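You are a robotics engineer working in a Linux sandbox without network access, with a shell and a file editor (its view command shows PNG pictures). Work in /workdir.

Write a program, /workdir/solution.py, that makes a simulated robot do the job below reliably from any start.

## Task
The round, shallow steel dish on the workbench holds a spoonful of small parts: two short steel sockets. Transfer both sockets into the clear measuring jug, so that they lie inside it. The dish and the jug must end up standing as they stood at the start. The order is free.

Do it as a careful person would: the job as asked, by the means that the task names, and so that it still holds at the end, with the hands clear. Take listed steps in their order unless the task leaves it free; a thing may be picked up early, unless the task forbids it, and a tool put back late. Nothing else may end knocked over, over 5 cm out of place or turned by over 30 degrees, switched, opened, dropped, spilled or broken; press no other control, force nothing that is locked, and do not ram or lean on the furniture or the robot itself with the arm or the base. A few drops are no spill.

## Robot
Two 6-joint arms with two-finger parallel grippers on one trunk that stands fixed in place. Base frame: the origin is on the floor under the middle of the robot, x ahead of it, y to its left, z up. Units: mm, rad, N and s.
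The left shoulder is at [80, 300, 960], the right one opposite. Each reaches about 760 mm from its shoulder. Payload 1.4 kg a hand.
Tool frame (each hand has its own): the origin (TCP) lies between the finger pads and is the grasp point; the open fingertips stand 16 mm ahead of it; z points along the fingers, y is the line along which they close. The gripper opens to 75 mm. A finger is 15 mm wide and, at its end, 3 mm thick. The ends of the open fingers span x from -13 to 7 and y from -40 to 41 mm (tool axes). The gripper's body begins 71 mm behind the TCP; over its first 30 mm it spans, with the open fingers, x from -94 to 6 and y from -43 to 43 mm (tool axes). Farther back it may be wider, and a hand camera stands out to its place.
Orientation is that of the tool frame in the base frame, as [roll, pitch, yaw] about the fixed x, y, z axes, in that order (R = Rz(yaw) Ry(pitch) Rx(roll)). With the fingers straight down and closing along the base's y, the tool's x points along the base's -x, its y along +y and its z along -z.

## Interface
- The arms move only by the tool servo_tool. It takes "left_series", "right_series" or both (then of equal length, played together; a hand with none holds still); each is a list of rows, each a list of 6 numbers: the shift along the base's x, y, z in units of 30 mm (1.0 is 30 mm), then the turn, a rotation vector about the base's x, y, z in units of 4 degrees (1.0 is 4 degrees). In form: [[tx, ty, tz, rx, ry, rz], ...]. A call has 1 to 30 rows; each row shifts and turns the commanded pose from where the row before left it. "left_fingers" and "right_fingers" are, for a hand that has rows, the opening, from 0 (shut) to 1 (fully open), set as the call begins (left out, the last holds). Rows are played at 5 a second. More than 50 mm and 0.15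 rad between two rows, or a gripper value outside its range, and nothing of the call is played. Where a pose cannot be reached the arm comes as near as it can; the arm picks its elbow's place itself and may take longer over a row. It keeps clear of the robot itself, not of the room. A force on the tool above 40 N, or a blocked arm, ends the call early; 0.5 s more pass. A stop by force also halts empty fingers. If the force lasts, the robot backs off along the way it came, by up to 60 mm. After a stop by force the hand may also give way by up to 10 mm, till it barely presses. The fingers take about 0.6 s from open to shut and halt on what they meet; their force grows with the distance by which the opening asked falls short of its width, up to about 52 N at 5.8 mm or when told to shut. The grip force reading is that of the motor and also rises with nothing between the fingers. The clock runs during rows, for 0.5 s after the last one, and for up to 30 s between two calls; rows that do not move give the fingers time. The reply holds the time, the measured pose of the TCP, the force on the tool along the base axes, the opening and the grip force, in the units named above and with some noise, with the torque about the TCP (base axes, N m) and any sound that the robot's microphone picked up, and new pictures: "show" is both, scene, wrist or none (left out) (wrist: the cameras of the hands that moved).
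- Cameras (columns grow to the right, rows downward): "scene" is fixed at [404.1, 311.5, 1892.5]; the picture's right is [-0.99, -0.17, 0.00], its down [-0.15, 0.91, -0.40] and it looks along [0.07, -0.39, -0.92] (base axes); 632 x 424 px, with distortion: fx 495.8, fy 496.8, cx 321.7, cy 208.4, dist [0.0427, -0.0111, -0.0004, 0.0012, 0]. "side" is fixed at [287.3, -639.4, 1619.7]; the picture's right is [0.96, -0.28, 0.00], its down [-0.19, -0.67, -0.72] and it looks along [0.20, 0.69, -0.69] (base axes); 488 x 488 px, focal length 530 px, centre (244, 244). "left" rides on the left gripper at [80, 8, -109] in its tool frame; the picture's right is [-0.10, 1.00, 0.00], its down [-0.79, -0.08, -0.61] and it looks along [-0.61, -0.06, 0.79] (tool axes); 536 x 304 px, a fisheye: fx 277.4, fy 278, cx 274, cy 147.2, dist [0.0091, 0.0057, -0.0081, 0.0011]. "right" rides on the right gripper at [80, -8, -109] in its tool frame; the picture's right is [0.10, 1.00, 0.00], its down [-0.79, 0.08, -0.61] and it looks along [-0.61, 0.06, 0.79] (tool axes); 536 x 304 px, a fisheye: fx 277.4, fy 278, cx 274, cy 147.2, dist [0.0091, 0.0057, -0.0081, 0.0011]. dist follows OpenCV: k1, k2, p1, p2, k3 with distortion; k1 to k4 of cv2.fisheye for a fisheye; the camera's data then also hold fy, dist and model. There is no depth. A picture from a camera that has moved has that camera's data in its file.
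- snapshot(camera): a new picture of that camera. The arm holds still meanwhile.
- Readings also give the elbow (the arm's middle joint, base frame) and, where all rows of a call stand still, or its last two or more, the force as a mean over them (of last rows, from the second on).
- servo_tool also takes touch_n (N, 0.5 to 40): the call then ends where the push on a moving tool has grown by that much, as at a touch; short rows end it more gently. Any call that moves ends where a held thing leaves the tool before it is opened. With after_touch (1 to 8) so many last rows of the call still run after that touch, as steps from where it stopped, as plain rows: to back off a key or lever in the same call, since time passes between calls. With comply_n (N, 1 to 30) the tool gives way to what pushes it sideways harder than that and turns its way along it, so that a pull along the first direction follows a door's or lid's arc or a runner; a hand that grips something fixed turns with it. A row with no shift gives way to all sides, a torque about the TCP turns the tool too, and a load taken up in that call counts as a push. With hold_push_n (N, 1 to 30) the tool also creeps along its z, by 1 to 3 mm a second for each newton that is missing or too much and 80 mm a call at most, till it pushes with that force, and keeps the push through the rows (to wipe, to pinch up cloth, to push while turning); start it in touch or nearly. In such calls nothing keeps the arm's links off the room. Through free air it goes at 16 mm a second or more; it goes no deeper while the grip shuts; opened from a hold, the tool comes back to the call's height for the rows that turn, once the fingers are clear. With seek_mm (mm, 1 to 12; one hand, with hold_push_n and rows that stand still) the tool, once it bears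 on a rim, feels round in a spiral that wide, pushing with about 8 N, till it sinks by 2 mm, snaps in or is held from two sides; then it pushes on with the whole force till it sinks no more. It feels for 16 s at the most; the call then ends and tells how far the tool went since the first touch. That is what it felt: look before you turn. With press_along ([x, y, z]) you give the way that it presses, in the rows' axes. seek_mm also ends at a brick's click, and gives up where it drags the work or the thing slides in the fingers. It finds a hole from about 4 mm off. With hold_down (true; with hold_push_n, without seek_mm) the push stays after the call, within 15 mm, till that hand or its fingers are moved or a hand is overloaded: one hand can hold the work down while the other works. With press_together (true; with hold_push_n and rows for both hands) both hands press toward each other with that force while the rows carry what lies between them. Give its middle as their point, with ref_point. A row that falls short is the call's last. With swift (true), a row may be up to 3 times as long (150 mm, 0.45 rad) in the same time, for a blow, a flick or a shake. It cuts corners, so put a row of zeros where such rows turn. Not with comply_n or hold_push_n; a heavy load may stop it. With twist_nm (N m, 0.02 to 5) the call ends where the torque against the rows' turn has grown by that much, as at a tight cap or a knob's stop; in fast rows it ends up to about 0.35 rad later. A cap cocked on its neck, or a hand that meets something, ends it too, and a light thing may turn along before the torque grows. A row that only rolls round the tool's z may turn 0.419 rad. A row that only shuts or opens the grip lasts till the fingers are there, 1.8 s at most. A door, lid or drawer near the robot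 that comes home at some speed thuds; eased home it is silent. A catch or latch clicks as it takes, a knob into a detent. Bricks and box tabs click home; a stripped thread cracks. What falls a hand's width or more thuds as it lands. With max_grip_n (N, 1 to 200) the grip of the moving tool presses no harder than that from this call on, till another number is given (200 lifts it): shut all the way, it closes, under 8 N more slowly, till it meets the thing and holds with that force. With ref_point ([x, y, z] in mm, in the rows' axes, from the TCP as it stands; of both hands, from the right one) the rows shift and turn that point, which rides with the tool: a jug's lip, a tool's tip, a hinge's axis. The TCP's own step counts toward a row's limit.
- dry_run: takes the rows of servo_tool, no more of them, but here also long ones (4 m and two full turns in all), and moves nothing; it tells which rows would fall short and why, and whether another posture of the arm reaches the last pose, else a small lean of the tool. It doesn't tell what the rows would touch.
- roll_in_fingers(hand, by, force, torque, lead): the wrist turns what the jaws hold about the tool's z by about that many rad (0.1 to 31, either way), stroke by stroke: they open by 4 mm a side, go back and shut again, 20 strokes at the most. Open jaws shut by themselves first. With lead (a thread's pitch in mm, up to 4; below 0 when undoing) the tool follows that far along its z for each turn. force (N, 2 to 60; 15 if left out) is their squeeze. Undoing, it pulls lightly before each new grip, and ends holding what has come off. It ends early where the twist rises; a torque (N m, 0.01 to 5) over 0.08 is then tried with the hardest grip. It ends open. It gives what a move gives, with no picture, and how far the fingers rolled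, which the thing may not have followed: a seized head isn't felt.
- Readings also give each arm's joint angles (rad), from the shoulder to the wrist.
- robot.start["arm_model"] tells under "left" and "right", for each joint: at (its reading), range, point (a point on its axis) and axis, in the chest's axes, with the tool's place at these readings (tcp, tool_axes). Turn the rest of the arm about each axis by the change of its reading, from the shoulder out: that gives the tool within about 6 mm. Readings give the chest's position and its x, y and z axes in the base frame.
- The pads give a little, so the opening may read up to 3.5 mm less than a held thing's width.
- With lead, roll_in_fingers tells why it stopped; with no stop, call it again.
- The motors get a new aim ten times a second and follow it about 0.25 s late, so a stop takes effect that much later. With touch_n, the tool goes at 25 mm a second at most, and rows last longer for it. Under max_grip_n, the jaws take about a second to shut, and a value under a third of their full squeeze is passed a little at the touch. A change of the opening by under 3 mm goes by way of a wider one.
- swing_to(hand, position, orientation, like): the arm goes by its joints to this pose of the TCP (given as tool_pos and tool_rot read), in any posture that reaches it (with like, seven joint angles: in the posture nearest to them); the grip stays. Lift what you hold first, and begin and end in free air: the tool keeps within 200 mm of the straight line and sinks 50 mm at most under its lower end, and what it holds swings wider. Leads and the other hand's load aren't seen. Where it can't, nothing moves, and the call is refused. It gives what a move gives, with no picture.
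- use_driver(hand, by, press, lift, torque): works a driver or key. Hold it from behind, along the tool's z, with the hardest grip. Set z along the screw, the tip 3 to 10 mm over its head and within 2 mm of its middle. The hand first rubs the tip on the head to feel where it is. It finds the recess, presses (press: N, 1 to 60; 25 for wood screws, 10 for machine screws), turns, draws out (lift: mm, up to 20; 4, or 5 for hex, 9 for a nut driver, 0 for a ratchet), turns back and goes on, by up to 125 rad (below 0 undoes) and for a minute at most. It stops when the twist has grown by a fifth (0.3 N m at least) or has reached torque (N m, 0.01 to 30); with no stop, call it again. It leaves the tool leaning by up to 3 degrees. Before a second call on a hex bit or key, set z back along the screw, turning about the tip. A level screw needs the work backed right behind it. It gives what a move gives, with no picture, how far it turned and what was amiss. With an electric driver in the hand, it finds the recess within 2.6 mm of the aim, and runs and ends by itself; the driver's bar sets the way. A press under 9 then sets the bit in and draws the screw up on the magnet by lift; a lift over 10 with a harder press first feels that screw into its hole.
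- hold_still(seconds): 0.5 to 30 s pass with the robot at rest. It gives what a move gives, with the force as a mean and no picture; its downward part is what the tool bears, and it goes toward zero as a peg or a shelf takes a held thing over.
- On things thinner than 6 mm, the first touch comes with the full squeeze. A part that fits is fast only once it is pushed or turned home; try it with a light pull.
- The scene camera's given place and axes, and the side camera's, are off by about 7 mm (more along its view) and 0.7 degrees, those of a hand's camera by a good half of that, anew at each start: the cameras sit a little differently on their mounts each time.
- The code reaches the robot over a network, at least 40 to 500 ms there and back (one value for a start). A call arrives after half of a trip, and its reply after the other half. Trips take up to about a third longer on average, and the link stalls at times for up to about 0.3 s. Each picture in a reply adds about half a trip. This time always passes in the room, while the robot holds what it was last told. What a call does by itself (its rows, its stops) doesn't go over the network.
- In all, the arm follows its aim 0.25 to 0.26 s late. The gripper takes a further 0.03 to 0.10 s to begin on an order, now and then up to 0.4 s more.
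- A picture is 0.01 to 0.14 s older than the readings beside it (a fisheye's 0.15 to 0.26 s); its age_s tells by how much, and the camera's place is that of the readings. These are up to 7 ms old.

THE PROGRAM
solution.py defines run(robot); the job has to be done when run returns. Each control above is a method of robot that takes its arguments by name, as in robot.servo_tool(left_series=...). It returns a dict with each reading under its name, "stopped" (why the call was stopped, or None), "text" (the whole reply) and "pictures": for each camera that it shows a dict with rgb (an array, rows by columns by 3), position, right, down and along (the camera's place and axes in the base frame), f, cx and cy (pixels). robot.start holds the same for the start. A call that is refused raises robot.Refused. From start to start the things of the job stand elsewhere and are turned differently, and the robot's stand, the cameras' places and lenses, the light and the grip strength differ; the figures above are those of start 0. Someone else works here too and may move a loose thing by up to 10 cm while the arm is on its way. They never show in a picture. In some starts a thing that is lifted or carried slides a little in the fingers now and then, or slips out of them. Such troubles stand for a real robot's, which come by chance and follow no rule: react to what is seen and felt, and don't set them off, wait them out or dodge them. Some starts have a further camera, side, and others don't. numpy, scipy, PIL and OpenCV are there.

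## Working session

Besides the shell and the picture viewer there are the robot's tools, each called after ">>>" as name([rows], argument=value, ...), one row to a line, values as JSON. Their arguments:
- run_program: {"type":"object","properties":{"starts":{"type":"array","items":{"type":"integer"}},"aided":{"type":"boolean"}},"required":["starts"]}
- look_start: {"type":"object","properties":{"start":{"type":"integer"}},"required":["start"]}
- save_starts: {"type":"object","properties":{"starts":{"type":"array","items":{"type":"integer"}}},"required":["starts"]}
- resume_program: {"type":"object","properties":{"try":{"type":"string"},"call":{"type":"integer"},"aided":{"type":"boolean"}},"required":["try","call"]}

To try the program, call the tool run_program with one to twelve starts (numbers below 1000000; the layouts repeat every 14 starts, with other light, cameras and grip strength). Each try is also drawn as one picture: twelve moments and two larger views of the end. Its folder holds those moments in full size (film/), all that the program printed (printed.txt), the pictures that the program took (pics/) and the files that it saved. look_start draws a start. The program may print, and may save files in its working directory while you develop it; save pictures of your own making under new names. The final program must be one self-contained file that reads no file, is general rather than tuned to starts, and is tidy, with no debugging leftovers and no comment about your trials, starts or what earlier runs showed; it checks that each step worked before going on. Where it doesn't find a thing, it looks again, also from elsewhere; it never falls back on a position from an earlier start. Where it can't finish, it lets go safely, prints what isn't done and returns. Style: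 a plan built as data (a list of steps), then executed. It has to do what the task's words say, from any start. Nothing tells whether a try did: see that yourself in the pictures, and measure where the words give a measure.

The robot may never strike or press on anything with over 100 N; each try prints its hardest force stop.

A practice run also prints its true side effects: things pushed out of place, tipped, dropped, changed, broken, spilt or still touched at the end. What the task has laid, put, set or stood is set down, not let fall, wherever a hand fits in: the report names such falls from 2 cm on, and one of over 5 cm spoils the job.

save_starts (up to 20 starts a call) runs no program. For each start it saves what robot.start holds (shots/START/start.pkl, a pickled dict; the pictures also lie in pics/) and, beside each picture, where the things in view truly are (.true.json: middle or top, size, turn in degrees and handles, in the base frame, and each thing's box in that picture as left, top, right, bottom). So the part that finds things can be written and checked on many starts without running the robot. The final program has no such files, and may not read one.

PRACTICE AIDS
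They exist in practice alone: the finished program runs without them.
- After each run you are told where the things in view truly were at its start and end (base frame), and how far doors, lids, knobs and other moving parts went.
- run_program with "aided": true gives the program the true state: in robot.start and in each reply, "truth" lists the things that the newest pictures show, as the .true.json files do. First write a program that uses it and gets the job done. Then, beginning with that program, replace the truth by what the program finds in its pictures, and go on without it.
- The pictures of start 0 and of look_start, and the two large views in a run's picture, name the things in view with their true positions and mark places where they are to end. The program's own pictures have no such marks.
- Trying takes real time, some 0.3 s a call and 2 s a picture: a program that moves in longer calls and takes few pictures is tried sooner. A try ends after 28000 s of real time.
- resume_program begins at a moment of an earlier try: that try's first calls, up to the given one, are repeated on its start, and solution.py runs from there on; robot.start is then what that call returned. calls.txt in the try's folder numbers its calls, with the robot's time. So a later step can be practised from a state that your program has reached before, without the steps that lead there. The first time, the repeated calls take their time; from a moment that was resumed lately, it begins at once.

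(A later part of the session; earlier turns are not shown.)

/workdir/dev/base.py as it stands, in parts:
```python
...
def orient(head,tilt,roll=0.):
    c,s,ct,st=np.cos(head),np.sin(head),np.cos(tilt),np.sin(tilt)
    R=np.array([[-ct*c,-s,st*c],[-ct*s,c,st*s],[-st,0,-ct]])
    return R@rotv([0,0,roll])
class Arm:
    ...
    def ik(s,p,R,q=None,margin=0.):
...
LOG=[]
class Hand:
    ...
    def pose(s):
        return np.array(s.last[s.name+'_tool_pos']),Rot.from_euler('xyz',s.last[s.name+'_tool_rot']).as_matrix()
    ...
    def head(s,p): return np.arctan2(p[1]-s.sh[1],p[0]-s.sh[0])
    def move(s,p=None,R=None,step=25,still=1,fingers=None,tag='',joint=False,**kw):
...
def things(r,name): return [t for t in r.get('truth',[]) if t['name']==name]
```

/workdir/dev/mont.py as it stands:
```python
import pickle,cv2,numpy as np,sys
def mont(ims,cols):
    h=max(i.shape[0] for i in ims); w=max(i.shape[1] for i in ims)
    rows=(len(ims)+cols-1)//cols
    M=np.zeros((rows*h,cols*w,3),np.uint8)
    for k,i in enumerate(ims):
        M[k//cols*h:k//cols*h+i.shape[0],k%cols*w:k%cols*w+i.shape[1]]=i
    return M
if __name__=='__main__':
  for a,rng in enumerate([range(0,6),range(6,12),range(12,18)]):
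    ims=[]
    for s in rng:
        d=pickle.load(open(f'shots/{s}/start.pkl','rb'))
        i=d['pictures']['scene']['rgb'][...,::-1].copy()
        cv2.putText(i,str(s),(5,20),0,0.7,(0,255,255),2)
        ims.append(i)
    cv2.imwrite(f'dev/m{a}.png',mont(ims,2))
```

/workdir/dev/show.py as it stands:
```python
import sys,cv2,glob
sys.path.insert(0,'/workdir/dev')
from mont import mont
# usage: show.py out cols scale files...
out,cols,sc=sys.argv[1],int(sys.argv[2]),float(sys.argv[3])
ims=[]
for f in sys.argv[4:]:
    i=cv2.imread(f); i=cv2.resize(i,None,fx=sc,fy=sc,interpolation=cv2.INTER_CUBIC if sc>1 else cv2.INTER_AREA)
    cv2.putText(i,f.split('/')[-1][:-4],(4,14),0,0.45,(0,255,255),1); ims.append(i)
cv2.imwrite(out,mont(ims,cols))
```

>>> run_program(starts=[0,1,2,4,5,6,13], aided=true)

```text
start 0: the program ran to its end; ended at 76 s after 31 calls; force stops 0; side effects: none; picture: runs/005_start0/film.png
truly, at the start (base frame, mm): socket middle [550.0, 195.0, 908.0], turned -180.0 degrees; measuring jug middle [582.0, -155.0, 952.0], turned -44.0 degrees; socket middle [550.0, 245.0, 908.0], turned -180.0 degrees; steel parts dish middle [560.0, 220.0, 901.0], turned 180.0 degrees; vernier caliper middle [645.0, 550.0, 882.0], turned -90.0 degrees; caliper slide middle [655.0, 616.0, 884.0], slid to 20.0 (shut 0.0, open 150.0); oiling brush middle [826.0, -310.0, 888.0], turned -175.0 degrees; sanding block middle [766.0, -50.0, 895.0], turned -100.0 degrees; parts scale tare button middle [840.0, 365.0, 899.0], slid to -0.0 (shut 0.0, open 2.0); batch card middle [826.0, 170.0, 881.0], turned -85.0 degrees
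truly, at the end (base frame, mm): socket middle [543.0, -131.0, 895.0], turned 58.0 degrees; measuring jug middle [578.0, -152.0, 952.0], turned -40.0 degrees; socket middle [550.0, 245.0, 908.0], turned -180.0 degrees; steel parts dish middle [560.0, 220.0, 901.0], turned 180.0 degrees; vernier caliper middle [645.0, 550.0, 882.0], turned -90.0 degrees; caliper slide middle [655.0, 616.0, 884.0], slid to 20.0 (shut 0.0, open 150.0)
truly, parts that move: caliper slide slides from 0 (shut) to 150 (open) mm: 20 at the start, 20 to 20 on the way, 20 at the end; parts scale tare button slides from 0 (shut) to 2 (open) mm: -0 at the start, -0 to -0 on the way, -0 at the end; middle workbench drawer slides from 0 (shut) to 565 (open) mm: 0 at the start, 0 to 0 on the way, 0 at the end

lower left t 63.1 cmd [ 555.3 -131.9 1026. ] err [ 0.3 -2.  -6.6] rot [0.3 0.5 0.3] F [6.2, -4.5, 2.7] gap 21.9 52.1 stop None []
open left t 66.1 cmd [ 555.3 -131.9 1026. ] err [ 1.3 -2.1 -5.3] rot [0.  0.2 0.3] F [1.0, -0.5, 0.1] gap 36.8 0.1 stop None [('heard', 'thud')]
out left t 67.6 cmd [ 547.8 -125.3 1076. ] err [ 1.9 -0.1  3.9] rot [-0.6 -0.4  0.3] F [4.4, -4.3, 2.2] gap 36.8 0.1 stop None []
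back left t 70.2 cmd [ 439.5  -30.5 1085. ] err [ 3.6 -1.7 -6.7] rot [ 0.5  0.2 -0. ] F [4.8, -2.6, 2.5] gap 36.8 0.0 stop None []
     truth [('socket', [543.0, -131.0, 895.0], 90), ('measur', [578.0, -152.0, 952.0], 0), ('socket', [550.0, 245.0, 908.0], 0), ('steel ', [560.0, 220.0, 901.0], 0)]
park left t 75.4 cmd [275. 450. 990.] err [ 3.3 -0.3 -2. ] rot [ 0.   0.5 -0.2] F [0.1, -0.4, -0.1] gap 36.8 0.0 stop None []
     truth [('socket', [543.0, -131.0, 895.0], 90), ('measur', [578.0, -152.0, 952.0], 0), ('socket', [550.0, 245.0, 908.0], 0), ('steel ', [560.0, 220.0, 901.0], 0)]


------------------------------------------------------------------------------------------------------------------------------------------------------------------------------------------------------------------------------------------------------------------------------------------------------------------------------------------------------------------------------------------------------------------------------------------------------------------------------------------------------------------------------------------------------------------------------------------------------------------------------------------------------------------------------------------------------------------------------------------------------------------------------------------------------------------------------------------------------------------------------------------------------------------------------------------------------------------------------------------------------------------------------------------------------------------------------------------------------------------------------------------------------------------------------------------------------------------------------------------------------------------------------------------------------------------------------------------------------------------------------------------------------------------------------------------------------------------------------------------------------------------------------------------------------------

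start 1: the program ran to its end; ended at 74 s after 31 calls; force stops 0; side effects: none; picture: runs/005_start1/film.png
truly, at the start (base frame, mm): socket middle [610.0, 189.0, 908.0], turned -180.0 degrees; measuring jug middle [639.0, -83.0, 952.0], turned 78.0 degrees; socket middle [610.0, 239.0, 908.0], turned -180.0 degrees; steel parts dish middle [620.0, 214.0, 901.0], turned 180.0 degrees; vernier caliper middle [645.0, 500.0, 882.0], turned -90.0 degrees; caliper slide middle [655.0, 566.0, 884.0], slid to 20.0 (shut 0.0, open 150.0); parts scale tare button middle [840.0, 315.0, 899.0], slid to -0.0 (shut 0.0, open 2.0); middle workbench drawer middle [745.0, -50.0, 755.0], slid to 0.0 (shut 0.0, open 565.0)
truly, at the end (base frame, mm): socket middle [635.0, -92.0, 895.0], turned 168.0 degrees; measuring jug middle [638.0, -83.0, 952.0], turned 78.0 degrees; socket middle [601.0, -89.0, 898.0], turned -5.0 degrees; vernier caliper middle [645.0, 500.0, 882.0], turned -90.0 degrees; caliper slide middle [655.0, 566.0, 884.0], slid to 20.0 (shut 0.0, open 150.0); steel parts dish middle [620.0, 214.0, 901.0], turned -180.0 degrees
truly, parts that move: caliper slide slides from 0 (shut) to 150 (open) mm: 20 at the start, 20 to 20 on the way, 20 at the end; parts scale tare button slides from 0 (shut) to 2 (open) mm: -0 at the start, -0 to -0 on the way, -0 at the end; middle workbench drawer slides from 0 (shut) to 565 (open) mm: 0 at the start, 0 to 0 on the way, 0 at the end; left workbench drawer slides from 0 (shut) to 565 (open) mm: 0 at the start, 0 to 0 on the way, 0 at the end
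ower left t 61.9 cmd [ 624.7  -86.2 1034.5] err [ -1.5  -0.8 -14.2] rot [0.8 1.7 0.2] F [-2.2, 0.7, -1.0] gap 20.2 56.0 stop None []
open left t 64.3 cmd [ 624.7  -86.2 1034.5] err [ -2.5  -0.6 -15.5] rot [1.  2.1 0.2] F [3.3, -2.4, 1.7] gap 37.1 0.1 stop None [('heard', 'thud')]
out left t 65.7 cmd [ 616.5  -80.5 1084.5] err [-0.2 -1.1 -2.5] rot [-0.1  0.5  0.2] F [3.2, -2.3, 1.3] gap 37.1 0.1 stop None []
back left t 68.6 cmd [ 496.    -1.1 1085. ] err [ 1.9  0.8 -3.1] rot [ 0.1 -0.1 -0.1] F [4.6, -1.0, 2.0] gap 37.1 0.1 stop None []
     truth [('socket', [635.0, -92.0, 895.0], 90), ('measur', [638.0, -83.0, 952.0], 0), ('socket', [601.0, -89.0, 898.0], 180), ('steel ', [620.0, 214.0, 901.0], 0)]
park left t 73.7 cmd [275. 450. 990.] err [2.8 1.  0.1] rot [ 0.  -0.1  0.4] F [3.4, 0.4, 0.1] gap 37.1 0.0 stop None []
     truth [('socket', [635.0, -92.0, 895.0], 90), ('measur', [638.0, -83.0, 952.0], 0), ('socket', [601.0, -89.0, 898.0], 180), ('steel ', [620.0, 214.0, 901.0], 0)]


---------------------------------------------------------------------------------------------------------------------------------------------------------------------------------------------------------------------------------------------------------------------------------------------------------------------------------------------------------------------------------------------------------------------------------------------------------------------------------------------------------------------------------------------------------------------------------------------------------------------------------------------------------------------------------------------------------------------------------------------------------------------------------------------------------------------------------------------------------------------------------------------------------------------------------------------------------------------------------------------------------------------------------------------------------------------------------------------------------------------------------------------------------------------------------------------------------------------------------------------------------------------------------------------------------------------------------------------------------------------------------------------------------------------------------------------------------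---------------------------------------------------------------------------------------------------

start 2: the program crashed; ended at 8 s after 4 calls; force stops 0; side effects: none; picture: runs/005_start2/film.png
truly, at the start (base frame, mm): socket middle [610.0, 39.0, 908.0], turned -180.0 degrees; measuring jug middle [563.0, -251.0, 952.0], turned -5.0 degrees; socket middle [610.0, 89.0, 908.0], turned -180.0 degrees; vernier caliper middle [645.0, 450.0, 882.0], turned -90.0 degrees; steel parts dish middle [620.0, 64.0, 901.0], turned 180.0 degrees; caliper slide middle [655.0, 516.0, 884.0], slid to 20.0 (shut 0.0, open 150.0); left workbench drawer middle [745.0, 505.0, 755.0], slid to 0.0 (shut 0.0, open 565.0); parts scale tare button middle [840.0, 265.0, 899.0], slid to -0.0 (shut 0.0, open 2.0)
truly, at the end (base frame, mm): socket middle [610.0, 39.0, 908.0], turned -180.0 degrees; measuring jug middle [563.0, -251.0, 952.0], turned -5.0 degrees; socket middle [610.0, 89.0, 908.0], turned -180.0 degrees; caliper slide middle [655.0, 516.0, 884.0], slid to 20.0 (shut 0.0, open 150.0); vernier caliper middle [645.0, 450.0, 882.0], turned -90.0 degrees
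truly, parts that move: caliper slide slides from 0 (shut) to 150 (open) mm: 20 at the start, 20 to 20 on the way, 20 at the end; left workbench drawer slides from 0 (shut) to 565 (open) mm: 0 at the start, 0 to 0 on the way, 0 at the end; parts scale tare button slides from 0 (shut) to 2 (open) mm: -0 at the start, -0 to -0 on the way, -0 at the end
0.7  0.1] F [1.0, 0.4, -1.9] gap 74.8 0.1 stop None []
park right t 3.9 cmd [ 275. -450.  990.] err [-1.7  1.2  0. ] rot [-0.2  0.1  0.6] F [-3.0, 2.6, -2.9] gap 74.8 0.0 stop None []
up left t 5.4 cmd [378.6 300.4 955.5] err [-2.5 -0.5 -5.3] rot [ 0.   0.9 -0.1] F [-0.4, -0.3, -2.0] gap 75.0 0.0 stop None []
park left t 7.9 cmd [275. 450. 990.] err [ 0.3  0.4 -2.7] rot [-0.2  0.6  0.1] F [1.1, 0.9, -1.0] gap 75.0 0.1 stop None []
     truth [('socket', [610.0, 39.0, 908.0], 0), ('measur', [563.0, -251.0, 952.0], 0), ('socket', [610.0, 89.0, 908.0], 0)]


---------------------------------------------------------------------------------------------------------------------------------------------------------------------------------------------------------------------------------------------------------------------------------------------------------------------------------------------------------------------------------------------------------------------------------------------------------------------------------------------------------------------------------------------------------------------------------------------------------------------------------------------------------------------------------------------------------------------------------------------------------------------------------------------------------------------------------------------------------------------------------------------------------------------------------------------------------------------------------------------------------------------------------------------------------------------------------------------------------------------------------------------------------------------------------------------------------------------------------------------------------------------------------------------------------------------------------------------------------------------------------------------------------------------------------------------------------------------------------------------------------------------------------------------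---------------
Traceback (most recent call last):
  File "solution.py", line 95, in run
    dish=np.array(things(r,'steel parts dish')[0]['centre'])
                  ~~~~~~~~~~~~~~~~~~~~~~~~~~~~^^^
IndexError: list index out of range

start 4: the program crashed; ended at 9 s after 4 calls; force stops 0; side effects: none; picture: runs/005_start4/film.png
truly, at the start (base frame, mm): socket middle [589.0, 95.0, 908.0], turned -180.0 degrees; measuring jug middle [612.0, -165.0, 952.0], turned 178.0 degrees; socket middle [589.0, 145.0, 908.0], turned -180.0 degrees; steel parts dish middle [599.0, 120.0, 901.0], turned 180.0 degrees; vernier caliper middle [695.0, 450.0, 882.0], turned -90.0 degrees; caliper slide middle [705.0, 516.0, 884.0], slid to 20.0 (shut 0.0, open 150.0); sanding block middle [805.0, -150.0, 895.0], turned -100.0 degrees
truly, at the end (base frame, mm): socket middle [589.0, 95.0, 908.0], turned -180.0 degrees; measuring jug middle [612.0, -165.0, 952.0], turned 178.0 degrees; socket middle [589.0, 145.0, 908.0], turned -180.0 degrees; caliper slide middle [705.0, 516.0, 884.0], slid to 20.0 (shut 0.0, open 150.0); vernier caliper middle [695.0, 450.0, 882.0], turned -90.0 degrees
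truly, parts that move: caliper slide slides from 0 (shut) to 150 (open) mm: 20 at the start, 20 to 20 on the way, 20 at the end
t [-0.   0.8  0.1] F [1.9, 0.8, -1.1] gap 75.1 0.0 stop None []
park right t 4.1 cmd [ 275. -450.  990.] err [ 1.2 -0.4 -0.8] rot [-0.3 -0.   0.2] F [5.8, -2.9, 2.2] gap 75.1 0.1 stop None []
up left t 5.8 cmd [379.6 299.5 955.2] err [-1.3  0.1 -8.4] rot [0.1 0.9 0. ] F [0.3, 0.2, -1.8] gap 75.2 0.1 stop None []
park left t 8.4 cmd [275. 450. 990.] err [ 0.2  1.8 -3.9] rot [0.3 0.7 0.1] F [3.4, 1.7, 1.3] gap 75.2 0.0 stop None []
     truth [('socket', [589.0, 95.0, 908.0], 0), ('measur', [612.0, -165.0, 952.0], 0), ('socket', [589.0, 145.0, 908.0], 0)]


------------------------------------------------------------------------------------------------------------------------------------------------------------------------------------------------------------------------------------------------------------------------------------------------------------------------------------------------------------------------------------------------------------------------------------------------------------------------------------------------------------------------------------------------------------------------------------------------------------------------------------------------------------------------------------------------------------------------------------------------------------------------------------------------------------------------------------------------------------------------------------------------------------------------------------------------------------------------------------------------------------------------------------------------------------------------------------------------------------------------------------------------------------------------------------------------------------------------------------------------------------------------------------------------------------------------------------------------------------------------------------------------------------------------------------------------------------------------------------------------------------------------------------------------------------
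Traceback (most recent call last):
  File "solution.py", line 95, in run
    dish=np.array(things(r,'steel parts dish')[0]['centre'])
                  ~~~~~~~~~~~~~~~~~~~~~~~~~~~~^^^
IndexError: list index out of range

start 5: the program ran to its end; ended at 69 s after 31 calls; force stops 0; side effects: none; picture: runs/005_start5/film.png
truly, at the start (base frame, mm): socket middle [610.0, 242.0, 908.0], turned -180.0 degrees; measuring jug middle [565.0, 75.0, 952.0], turned -39.0 degrees; socket middle [610.0, 292.0, 908.0], turned -180.0 degrees; steel parts dish middle [620.0, 267.0, 901.0], turned 180.0 degrees; vernier caliper middle [645.0, 550.0, 882.0], turned -90.0 degrees; caliper slide middle [655.0, 616.0, 884.0], slid to 20.0 (shut 0.0, open 150.0)
truly, at the end (base frame, mm): socket middle [550.0, 63.0, 895.0], turned -121.0 degrees; measuring jug middle [558.0, 77.0, 952.0], turned -30.0 degrees; socket middle [523.0, 100.0, 894.0], turned -155.0 degrees; steel parts dish middle [620.0, 267.0, 901.0], turned 180.0 degrees; vernier caliper middle [645.0, 550.0, 882.0], turned -90.0 degrees; caliper slide middle [655.0, 616.0, 884.0], slid to 20.0 (shut 0.0, open 150.0)
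truly, parts that move: caliper slide slides from 0 (shut) to 150 (open) mm: 20 at the start, 20 to 20 on the way, 20 at the end; parts scale tare button slides from 0 (shut) to 2 (open) mm: -0 at the start, -0 to -0 on the way, -0 at the end; middle workbench drawer slides from 0 (shut) to 565 (open) mm: 0 at the start, 0 to 0 on the way, 0 at the end; left workbench drawer slides from 0 (shut) to 565 (open) mm: 0 at the start, 0 to 0 on the way, 0 at the end
', [620.0, 267.0, 901.0], 0)]
lower left t 58.9 cmd [ 536.4   91.3 1003. ] err [ 0.2 -0.5 -7.3] rot [0.5 1.2 0.3] F [5.7, -2.8, 1.6] gap 19.9 60.1 stop None []
open left t 61.0 cmd [ 536.4   91.3 1003. ] err [ 0.3 -0.4 -7.3] rot [0.5 1.2 0.3] F [6.1, -1.8, 2.1] gap 37.8 0.0 stop None []
out left t 62.4 cmd [ 527.2   95.3 1053. ] err [ 1.8 -0.9 -9.1] rot [0.5 1.1 0.3] F [-0.4, -0.1, -2.1] gap 37.8 0.2 stop None []
back left t 64.7 cmd [ 394.1  153.  1085. ] err [ 5.9  0.3 -2.4] rot [ 0.3 -0.2  0. ] F [2.4, -0.1, 0.2] gap 37.8 0.0 stop None []
     truth [('socket', [550.0, 63.0, 895.0], 90), ('measur', [558.0, 77.0, 952.0], 0), ('socket', [523.0, 100.0, 894.0], 90), ('steel ', [620.0, 267.0, 901.0], 0)]
park left t 68.5 cmd [275. 450. 990.] err [ 0.6  0.1 -0.9] rot [0.  0.4 0.5] F [1.7, 1.9, 0.6] gap 37.8 0.0 stop None []
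     truth [('socket', [550.0, 63.0, 895.0], 90), ('measur', [558.0, 77.0, 952.0], 0), ('socket', [523.0, 100.0, 894.0], 90), ('steel ', [620.0, 267.0, 901.0], 0)]


------------------------------------------------------------------------------------------------------------------------------------------------------------------------------------------------------------------------------------------------------------------------------------------------------------------------------------------------------------------------------------------------------------------------------------------------------------------------------------------------------------------------------------------------------------------------------------------------------------------------------------------------------------------------------------------------------------------------------------------------------------------------------------------------------------------------------------------------------------------------------------------------------------------------------------------------------------------------------------------------------------------------------------------------------------------------------------------------------------------------------------------------------------------------------------------------------------------------------------------------------------------------------------------------------------------------------------------------------------------------------------------------------------------------------------------------------------------------------------------------------------------------------------------------------------

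start 6: the program crashed; ended at 8 s after 4 calls; force stops 0; side effects: none; picture: runs/005_start6/film.png
truly, at the start (base frame, mm): socket middle [618.0, 95.0, 908.0], turned -180.0 degrees; measuring jug middle [667.0, -123.0, 952.0], turned -87.0 degrees; socket middle [618.0, 145.0, 908.0], turned -180.0 degrees; steel parts dish middle [628.0, 120.0, 901.0], turned 180.0 degrees; vernier caliper middle [695.0, 450.0, 882.0], turned -90.0 degrees; caliper slide middle [705.0, 516.0, 884.0], slid to 20.0 (shut 0.0, open 150.0)
truly, at the end (base frame, mm): socket middle [618.0, 95.0, 908.0], turned -180.0 degrees; measuring jug middle [667.0, -123.0, 952.0], turned -87.0 degrees; socket middle [618.0, 145.0, 908.0], turned -180.0 degrees
truly, parts that move: caliper slide slides from 0 (shut) to 150 (open) mm: 20 at the start, 20 to 20 on the way, 20 at the end
.   0.9 -0.2] F [-0.3, 0.3, -2.0] gap 75.3 0.0 stop None []
park right t 3.9 cmd [ 275. -450.  990.] err [-0.3  1.  -2.6] rot [-0.2  0.1 -0.1] F [3.3, -0.5, 1.2] gap 75.3 0.1 stop None []
up left t 5.4 cmd [374.1 298.7 956.3] err [-1.   0.5 -5.3] rot [ 0.   0.9 -0. ] F [0.1, -0.9, -2.5] gap 74.9 0.1 stop None []
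park left t 7.9 cmd [275. 450. 990.] err [ 0.5  2.4 -3. ] rot [0.2 0.4 0.1] F [2.0, 0.8, 0.1] gap 74.9 0.0 stop None []
     truth [('socket', [618.0, 95.0, 908.0], 0), ('measur', [667.0, -123.0, 952.0], 0), ('socket', [618.0, 145.0, 908.0], 0)]


------------------------------------------------------------------------------------------------------------------------------------------------------------------------------------------------------------------------------------------------------------------------------------------------------------------------------------------------------------------------------------------------------------------------------------------------------------------------------------------------------------------------------------------------------------------------------------------------------------------------------------------------------------------------------------------------------------------------------------------------------------------------------------------------------------------------------------------------------------------------------------------------------------------------------------------------------------------------------------------------------------------------------------------------------------------------------------------------------------------------------------------------------------------------------------------------------------------------------------------------------------------------------------------------------------------------------------------------------------------------------------------------------------------------------------------------------------------------------------------------------------------------------------------------------------
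Traceback (most recent call last):
  File "solution.py", line 95, in run
    dish=np.array(things(r,'steel parts dish')[0]['centre'])
                  ~~~~~~~~~~~~~~~~~~~~~~~~~~~~^^^
IndexError: list index out of range

start 13: the program crashed; ended at 8 s after 4 calls; force stops 0; side effects: none; picture: runs/005_start13/film.png
truly, at the start (base frame, mm): socket middle [671.0, 145.0, 908.0], turned -180.0 degrees; measuring jug middle [683.0, -118.0, 952.0], turned -95.0 degrees; socket middle [671.0, 195.0, 908.0], turned -180.0 degrees; steel parts dish middle [681.0, 170.0, 901.0], turned 180.0 degrees; vernier caliper middle [645.0, 500.0, 882.0], turned -90.0 degrees; caliper slide middle [655.0, 566.0, 884.0], slid to 20.0 (shut 0.0, open 150.0); parts scale tare button middle [840.0, 315.0, 899.0], slid to -0.0 (shut 0.0, open 2.0); middle workbench drawer middle [745.0, -50.0, 755.0], slid to 0.0 (shut 0.0, open 565.0)
truly, at the end (base frame, mm): socket middle [671.0, 145.0, 908.0], turned -180.0 degrees; measuring jug middle [683.0, -118.0, 952.0], turned -95.0 degrees; socket middle [671.0, 195.0, 908.0], turned -180.0 degrees; vernier caliper middle [645.0, 500.0, 882.0], turned -90.0 degrees; caliper slide middle [655.0, 566.0, 884.0], slid to 20.0 (shut 0.0, open 150.0)
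truly, parts that move: caliper slide slides from 0 (shut) to 150 (open) mm: 20 at the start, 20 to 20 on the way, 20 at the end; parts scale tare button slides from 0 (shut) to 2 (open) mm: -0 at the start, -0 to -0 on the way, -0 at the end; middle workbench drawer slides from 0 (shut) to 565 (open) mm: 0 at the start, 0 to 0 on the way, 0 at the end
0.1  0.7 -0. ] F [-0.8, -0.5, -1.7] gap 74.9 0.1 stop None []
park right t 4.0 cmd [ 275. -450.  990.] err [ 1.4  0.6 -5.4] rot [-0.2  0.4 -0.1] F [1.5, -0.8, 0.0] gap 74.9 0.0 stop None []
up left t 5.5 cmd [376.9 299.3 955.2] err [-1.   0.9 -4.4] rot [0.1 1.  0.1] F [1.2, -0.1, -1.3] gap 75.3 0.0 stop None []
park left t 8.1 cmd [275. 450. 990.] err [ 1.5 -1.6 -1.5] rot [0.5 0.1 0.1] F [2.3, 2.3, 1.0] gap 75.3 0.0 stop None []
     truth [('socket', [671.0, 145.0, 908.0], 0), ('measur', [683.0, -118.0, 952.0], 0), ('socket', [671.0, 195.0, 908.0], 0)]


-------------------------------------------------------------------------------------------------------------------------------------------------------------------------------------------------------------------------------------------------------------------------------------------------------------------------------------------------------------------------------------------------------------------------------------------------------------------------------------------------------------------------------------------------------------------------------------------------------------------------------------------------------------------------------------------------------------------------------------------------------------------------------------------------------------------------------------------------------------------------------------------------------------------------------------------------------------------------------------------------------------------------------------------------------------------------------------------------------------------------------------------------------------------------------------------------------------------------------------------------------------------------------------------------------------------------------------------------------------------------------------------------------------------------------------------------------------------------------------------------------------------------------------------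-----------------
Traceback (most recent call last):
  File "solution.py", line 95, in run
    dish=np.array(things(r,'steel parts dish')[0]['centre'])
                  ~~~~~~~~~~~~~~~~~~~~~~~~~~~~^^^
IndexError: list index out of range
```

```bash
cd /workdir; grep -E "^(lookA|lookB|at|shut|lift|jug|lower|   !!)|truth" runs/005_start0/printed.txt | cut -c1-190 | head -28; grep -E "^(at|shut|jug|lower)" runs/005_start5/printed.txt | cut -c1-170; python3 dev/show.py dev/c.png 3 0.8 runs/005_start0/pics/00[5678]_left.png runs/005_start0/pics/01[0237]_left.png runs/005_start0/pics/018_left.png
```

```text
     truth [('socket', [550.0, 195.0, 908.0], 0), ('measur', [582.0, -155.0, 952.0], 0), ('socket', [550.0, 245.0, 908.0], 0), ('steel ', [560.0, 220.0, 901.0], 0)]
     truth [('socket', [550.0, 195.0, 908.0], 0), ('measur', [582.0, -155.0, 952.0], 0), ('socket', [550.0, 245.0, 908.0], 0), ('steel ', [560.0, 220.0, 901.0], 0)]
lookA left t 11.5 cmd [ 466.2  235.  1000. ] err [-5.7 -1.4 -0.1] rot [-0.   0.1  0.3] F [-4.7, 0.6, -3.5] gap 75.1 0.0 stop None []
     truth [('socket', [550.0, 195.0, 908.0], 0), ('measur', [582.0, -155.0, 952.0], 0), ('socket', [550.0, 245.0, 908.0], 0), ('steel ', [560.0, 220.0, 901.0], 0)]
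lookB left t 13.3 cmd [511.9 203.2 968. ] err [ 0.2 -1.4  2.2] rot [-0.1 -0.4  0.4] F [-4.2, 0.7, -1.0] gap 45.1 0.0 stop None []
     truth [('socket', [550.0, 195.0, 908.0], 0), ('measur', [582.0, -155.0, 952.0], 0), ('socket', [550.0, 245.0, 908.0], 0), ('steel ', [560.0, 220.0, 901.0], 0)]
at left t 17.1 cmd [549.3 196.2 916.2] err [ 0.2 -0.2  6.9] rot [-0.  -0.6  0.4] F [-0.7, -0.9, 2.0] gap 45.1 0.1 stop None []
shut left t 19.3 cmd [549.3 196.2 916.2] err [ 0.3 -0.1  6.3] rot [ 0.1 -0.6  0.2] F [-1.5, 0.0, 0.8] gap 0.0 38.0 stop None []
lift left t 20.9 cmd [529.8 200.4 961.2] err [ -1.2   0.4 -12.2] rot [0.4 1.  0.2] F [-0.8, 0.2, -2.7] gap 0.0 37.7 stop None []
     truth [('socket', [526.0, 213.0, 908.0], 0), ('measur', [582.0, -155.0, 952.0], 0), ('socket', [550.0, 245.0, 908.0], 0), ('steel ', [560.0, 220.0, 901.0], 0)]
     truth [('socket', [526.0, 213.0, 908.0], 0), ('measur', [582.0, -155.0, 952.0], 0), ('socket', [550.0, 245.0, 908.0], 0), ('steel ', [560.0, 220.0, 901.0], 0)]
jug left t 29.6 cmd [ 557.6 -132.8 1075. ] err [-4.1  3.1  5.4] rot [-0.   0.   0.2] F [-5.4, 5.1, -2.1] gap 0.0 37.9 stop None []
     truth [('socket', [526.0, 213.0, 908.0], 0), ('measur', [582.0, -155.0, 952.0], 0), ('socket', [550.0, 245.0, 908.0], 0), ('steel ', [560.0, 220.0, 901.0], 0)]
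lower left t 31.8 cmd [ 561.8 -135.8 1022.3] err [ 0.4 -0.5 -6.5] rot [0.4 0.4 0.3] F [6.9, -6.2, 1.9] gap 0.0 37.8 stop None []
     truth [('socket', [526.0, 213.0, 908.0], 0), ('measur', [579.0, -152.0, 952.0], 0), ('socket', [550.0, 245.0, 908.0], 0), ('steel ', [560.0, 220.0, 901.0], 0)]
lookA left t 42.7 cmd [ 466.2  235.  1000. ] err [0.1 0.8 3.1] rot [ 0.1 -0.6  0.2] F [-0.2, -0.7, -0.2] gap 75.1 0.1 stop None []
     truth [('socket', [526.0, 213.0, 908.0], 0), ('measur', [579.0, -152.0, 952.0], 0), ('socket', [550.0, 245.0, 908.0], 0), ('steel ', [560.0, 220.0, 901.0], 0)]
lookB left t 44.3 cmd [487.7 220.2 968. ] err [ 0.9  0.9 -6.2] rot [0.3 0.9 0.3] F [5.8, -1.5, 1.0] gap 45.2 0.1 stop None []
     truth [('socket', [526.0, 213.0, 908.0], 0), ('measur', [579.0, -152.0, 952.0], 0), ('socket', [550.0, 245.0, 908.0], 0), ('steel ', [560.0, 220.0, 901.0], 0)]
at left t 48.4 cmd [525.  212.6 916.6] err [0.2 1.2 7.6] rot [ 0.1 -0.5  0.3] F [0.2, -0.5, 1.2] gap 45.2 0.0 stop None []
shut left t 50.5 cmd [525.  212.6 916.6] err [0.3 0.8 5.6] rot [ 0.2 -0.6  0.2] F [0.0, 0.4, 2.0] gap 21.9 52.0 stop None []
lift left t 52.1 cmd [505.3 216.3 961.6] err [-1.4  0.8 -9.1] rot [0.5 1.1 0.2] F [0.0, 0.5, -3.1] gap 21.9 51.8 stop None []
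     truth [('socket', [502.0, 219.0, 938.0], 1), ('measur', [579.0, -152.0, 952.0], 0), ('socket', [550.0, 245.0, 908.0], 0), ('steel ', [560.0, 220.0, 901.0], 0)]
     truth [('socket', [439.0, -31.0, 1070.0], 7), ('measur', [579.0, -152.0, 952.0], 0), ('socket', [550.0, 245.0, 908.0], 0), ('steel ', [560.0, 220.0, 901.0], 0)]
jug left t 61.1 cmd [ 554.1 -130.3 1075. ] err [-1.2  1.5  0.9] rot [0.2 0.4 0.4] F [-0.2, -0.9, 0.5] gap 21.9 51.6 stop None []
     truth [('socket', [558.0, -134.0, 1060.0], 34), ('measur', [579.0, -152.0, 952.0], 0), ('socket', [550.0, 245.0, 908.0], 0), ('steel ', [560.0, 220.0, 901.0], 0)]
lower left t 63.1 cmd [ 555.3 -131.9 1026. ] err [ 0.3 -2.  -6.6] rot [0.3 0.5 0.3] F [6.2, -4.5, 2.7] gap 21.9 52.1 stop None []
     truth [('socket', [543.0, -131.0, 895.0], 90), ('measur', [578.0, -152.0, 952.0], 0), ('socket', [550.0, 245.0, 908.0], 0), ('steel ', [560.0, 220.0, 901.0], 0)]
at left t 17.1 cmd [611.6 241.1 915.5] err [-0.3  0.2  8.2] rot [-0.1 -0.6  0.1] F [-8.3, 1.7, 0.0] gap 45.1 0.1 stop None []
shut left t 19.2 cmd [611.6 241.1 915.5] err [0.7 0.7 6.3] rot [-0.3 -0.7  0.1] F [-0.8, 1.0, 1.1] gap 21.8 60.4 stop None []
jug left t 27.8 cmd [ 536.8   91.6 1075. ] err [-3.7  1.6  2.3] rot [0.2 0.5 0.2] F [0.8, 0.7, 1.6] gap 21.8 59.9 stop None []
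lower left t 30.3 cmd [ 540.6   90.1 1000.6] err [ 0.5 -0.1 -5.9] rot [0.4 0.9 0.3] F [-0.9, -0.4, -0.5] gap 21.8 59.8 stop None []
at left t 44.5 cmd [607.7 294.1 914.9] err [ 1.7 -0.4  9.1] rot [-0.  -1.   0.1] F [-1.0, 0.2, 2.0] gap 44.7 0.1 stop None []
shut left t 47.0 cmd [607.7 294.1 914.9] err [ 1.9 -0.7  7.3] rot [-0.  -1.   0.1] F [0.4, 0.0, 1.8] gap 19.9 59.9 stop None []
jug left t 56.3 cmd [ 533.2   91.9 1075. ] err [-3.1  0.5 -0.1] rot [0.3 0.8 0.1] F [-6.1, 3.1, -3.3] gap 19.9 60.3 stop None []
lower left t 58.9 cmd [ 536.4   91.3 1003. ] err [ 0.2 -0.5 -7.3] rot [0.5 1.2 0.3] F [5.7, -2.8, 1.6] gap 19.9 60.1 stop None [][ WARN:0@0.077] global loadsave.cpp:275 findDecoder imread_('runs/005_start0/pics/018_left.png'): can't open/read file: check file path/integrity
Traceback (most recent call last):
  File "/workdir/dev/show.py", line 8, in <module>
    i=cv2.imread(f); i=cv2.resize(i,None,fx=sc,fy=sc,interpolation=cv2.INTER_CUBIC if sc>1 else cv2.INTER_AREA)
                       ~~~~~~~~~~^^^^^^^^^^^^^^^^^^^^^^^^^^^^^^^^^^^^^^^^^^^^^^^^^^^^^^^^^^^^^^^^^^^^^^^^^^^^^^
cv2.error: OpenCV(4.12.0) /io/opencv/modules/imgproc/src/resize.cpp:4208: error: (-215:Assertion failed) !ssize.empty() in function 'resize'
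```

View /workdir/dev/c.png

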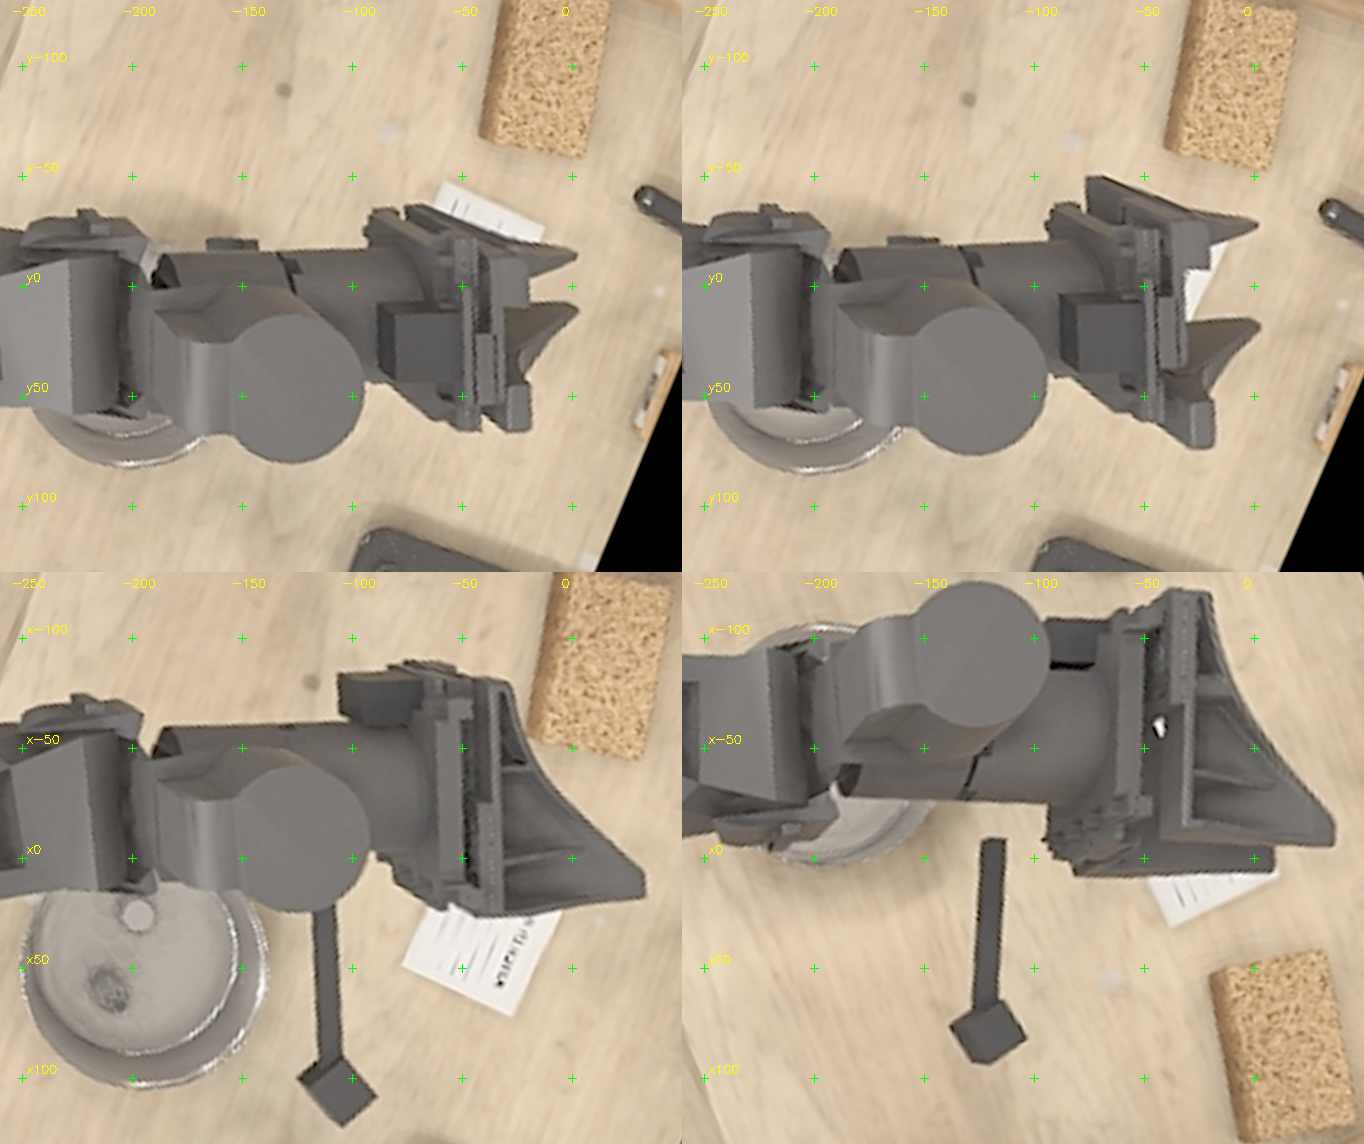

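```bash
cd /workdir; python3 dev/show.py dev/c.png 3 0.8 runs/005_start0/pics/00[5678]_left.png runs/005_start0/pics/010_left.png runs/005_start0/pics/012_left.png; python3 - <<'E'
import pickle
st,L=pickle.load(open('/workdir/runs/005_start0/log.pkl','rb'))
for l in L[3:10]:
    print(l[0],l[4]['clock'],l[4]['left_tool_pos'],[t['centre'] for t in l[4].get('truth',[]) if t['name']=='socket'])
E
```

```text
park 7.8 [275.8, 450.2, 988.1] [[550.0, 195.0, 908.0], [550.0, 245.0, 908.0]]
lookA 11.5 [460.5, 233.6, 999.9] [[550.0, 195.0, 908.0], [550.0, 245.0, 908.0]]
lookB 13.3 [512.1, 201.8, 970.2] [[550.0, 195.0, 908.0], [550.0, 245.0, 908.0]]
near 15.2 [542.6, 196.8, 942.6] [[526.0, 213.0, 908.0], [550.0, 245.0, 908.0]]
at 17.1 [549.5, 196.0, 923.1] [[526.0, 213.0, 908.0], [550.0, 245.0, 908.0]]
shut 19.3 [549.6, 196.1, 922.5] [[526.0, 213.0, 908.0], [550.0, 245.0, 908.0]]
lift 20.9 [528.6, 200.8, 949.0] [[526.0, 213.0, 908.0], [550.0, 245.0, 908.0]][ WARN:0@0.061] global loadsave.cpp:275 findDecoder imread_('runs/005_start0/pics/010_left.png'): can't open/read file: check file path/integrity
Traceback (most recent call last):
  File "/workdir/dev/show.py", line 8, in <module>
    i=cv2.imread(f); i=cv2.resize(i,None,fx=sc,fy=sc,interpolation=cv2.INTER_CUBIC if sc>1 else cv2.INTER_AREA)
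                       ~~~~~~~~~~^^^^^^^^^^^^^^^^^^^^^^^^^^^^^^^^^^^^^^^^^^^^^^^^^^^^^^^^^^^^^^^^^^^^^^^^^^^^^^
cv2.error: OpenCV(4.12.0) /io/opencv/modules/imgproc/src/resize.cpp:4208: error: (-215:Assertion failed) !ssize.empty() in function 'resize'
```

View /workdir/dev/c.png

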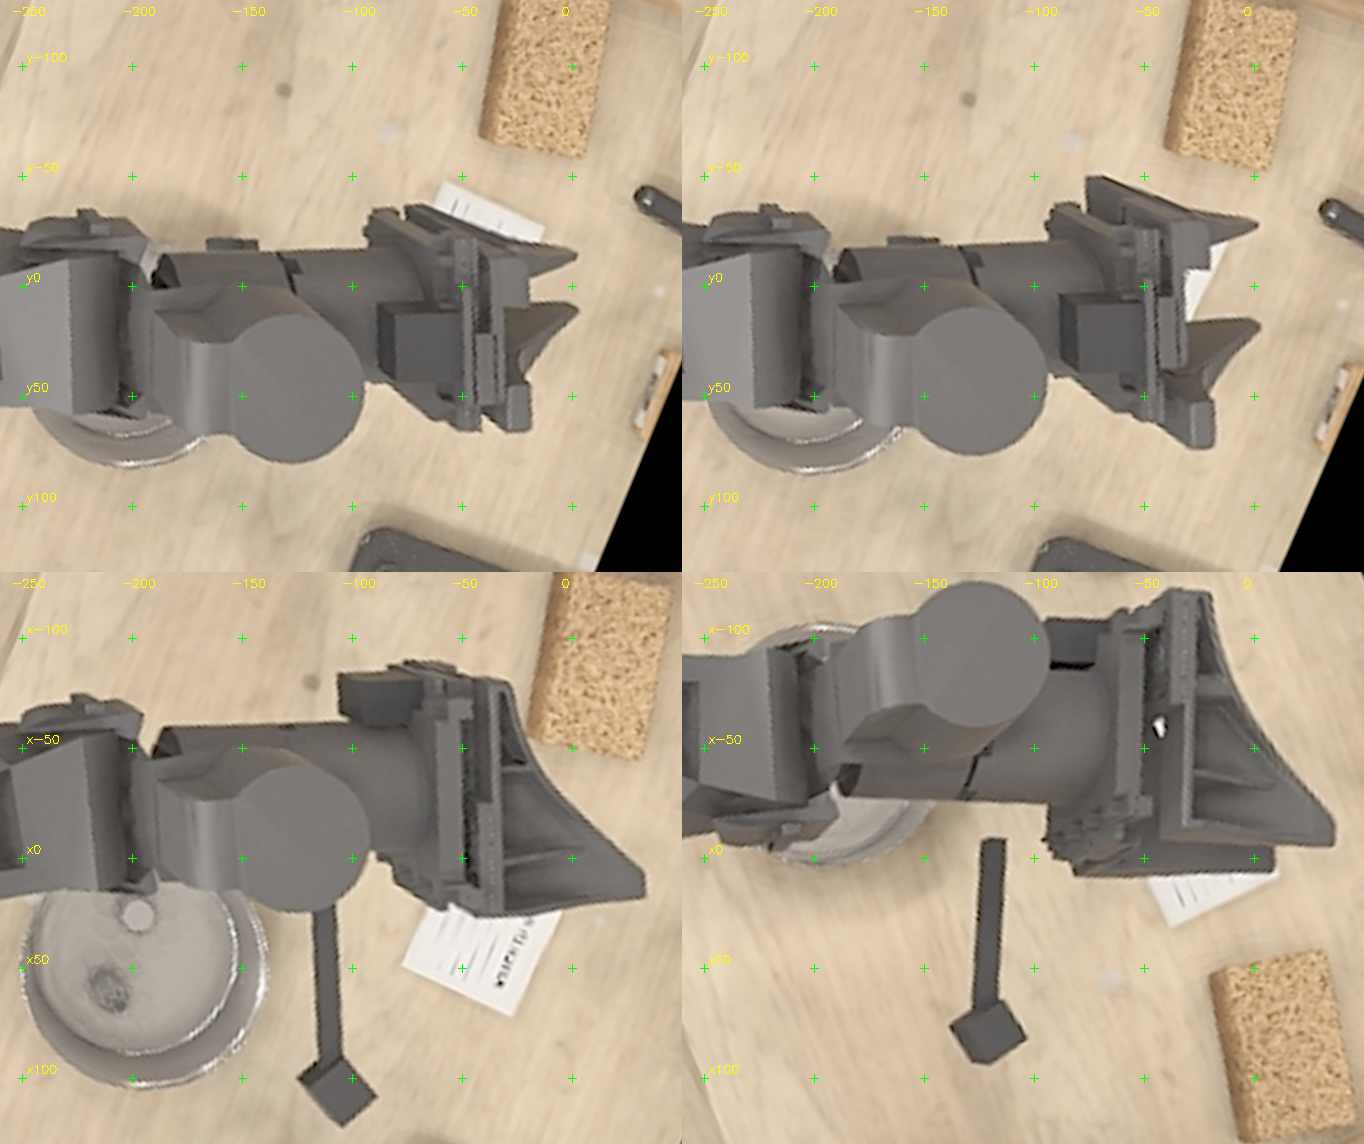

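```bash
cd /workdir; sed -i 's/^for f in sys.argv\[4:\]:/import os\nfor f in [g for g in sys.argv[4:] if os.path.exists(g)]:/' dev/show.py; rm -f dev/c.png
cat dev/base.py > solution.py; cat >> solution.py <<'E'
import builtins
OUT=open('trace.txt','w')
def print(*a): builtins.print(*a,file=OUT,flush=True)
def tilt_for(H,p,h,lo):
    for th in range(lo,95):
        q,e=H.arm.ik(np.array(p,float),orient(h,np.radians(th)),np.array([-h if H.name=='left' else h,.8,.8,.8,1.57,0]),.06)
        if e<.5 and q[2]>.42: return np.radians(th)
    print('   !! no tilt',p); return np.radians(88)
K={}
def tr(r):
    for n in('socket','measuring jug','steel parts dish'):
        if things(r,n): K[n]=things(r,n)
    print('     truth',[(t['name'][:6],t['centre'],t.get('tilt')) for t in r['truth'] if t['name'] in K])
def jugof():
    j=K['measuring jug'][0]; a=np.radians(j['yaw']); return np.array(j['centre'])-15*np.array([np.cos(a),np.sin(a),0])
def left():
    return sorted([np.array(t['centre']) for t in K['socket'] if np.linalg.norm((t['centre']-jugof())[:2])>60],key=lambda s:s[1])
def run(robot):
  try:
    L=Hand(robot,'left'); Rr=Hand(robot,'right')
    tr(robot.start)
    Rr.move(Rr.p+[-20,0,70],tag='up'); Rr.move([275,-450,990],orient(-.6,.1),tag='park')
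    L.move(L.p+[-20,0,70],tag='up'); r=L.move([275,450,990],orient(.6,.1),tag='park',show='scene'); tr(r)
    for k in range(4):
        if not left(): break
        dish=np.array(K['steel parts dish'][0]['centre'])
        h=L.head(dish); u=np.array([np.cos(h),np.sin(h),0])
        p=dish-u*95; p[2]=1000
        r=L.move(p,orient(h,tilt_for(L,p,h,20)),show='both',tag='lookA',fingers=1,still=2); tr(r)
        for again in range(2):
            s=left()[0]
            h=L.head(s); u=np.array([np.cos(h),np.sin(h),0])
            g=s-4*u; g[2]=s[2]+10; R=orient(h,tilt_for(L,g+[0,0,15],h,28))
            r=L.move(g-u*35+[0,0,50],R,fingers=.6,show='wrist',tag='lookB',still=2); tr(r)
            r=L.move(g+[0,0,28]-u*12,step=12,tag='near',show='wrist',still=2); tr(r)
            if np.linalg.norm(left()[0]-s)<3: break
        e=L.pose()[0]-L.p
        r=L.move(g-e,step=8,tag='at',show='wrist',still=2); tr(r)
        L.move(fingers=0,still=5,tag='shut')
        r=L.move(L.p+[0,0,55]-u*20,step=15,show='both',tag='lift'); tr(r)
        if r['left_finger_gap']<10: continue
        jug=jugof()
        p=L.p-u*50; p[2]=1085
        r=L.move(p,orient(h,tilt_for(L,p,h,30)),tag='high')
        h=L.head(jug); u=np.array([np.cos(h),np.sin(h),0])
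        p=jug-u*200;p[2]=1085
        r=L.move(p,orient(h,tilt_for(L,p,h,25)),show='both',tag='prejug',joint=True,still=2); tr(r)
        if r['left_finger_gap']<10: continue
        jug=jugof(); h=L.head(jug); u=np.array([np.cos(h),np.sin(h),0])
        p=jug-u*15;p[2]=1075; th=tilt_for(L,p,h,40)
        r=L.move(p,orient(h,th),show='both',tag='jug',still=2); tr(r)
        p[2]=1025+25+6/np.sin(th)-39/np.tan(th)
        r=L.move(p,step=10,tag='lower',show='wrist'); tr(r)
        r=L.move(fingers=.5,still=5,tag='open')
        L.move(L.p+[0,0,50]-u*10,tag='out')
        p=jug-u*200;p[2]=1085
        r=L.move(p,orient(h,tilt_for(L,p,h,25)),show='both',tag='back',still=2); tr(r)
    r=L.move([275,450,990],orient(.6,.1),tag='park',show='scene',joint=True); tr(r)
  finally:
    pickle.dump((robot.start,LOG),open('log.pkl','wb'))
E
```

```text
(no output)
```

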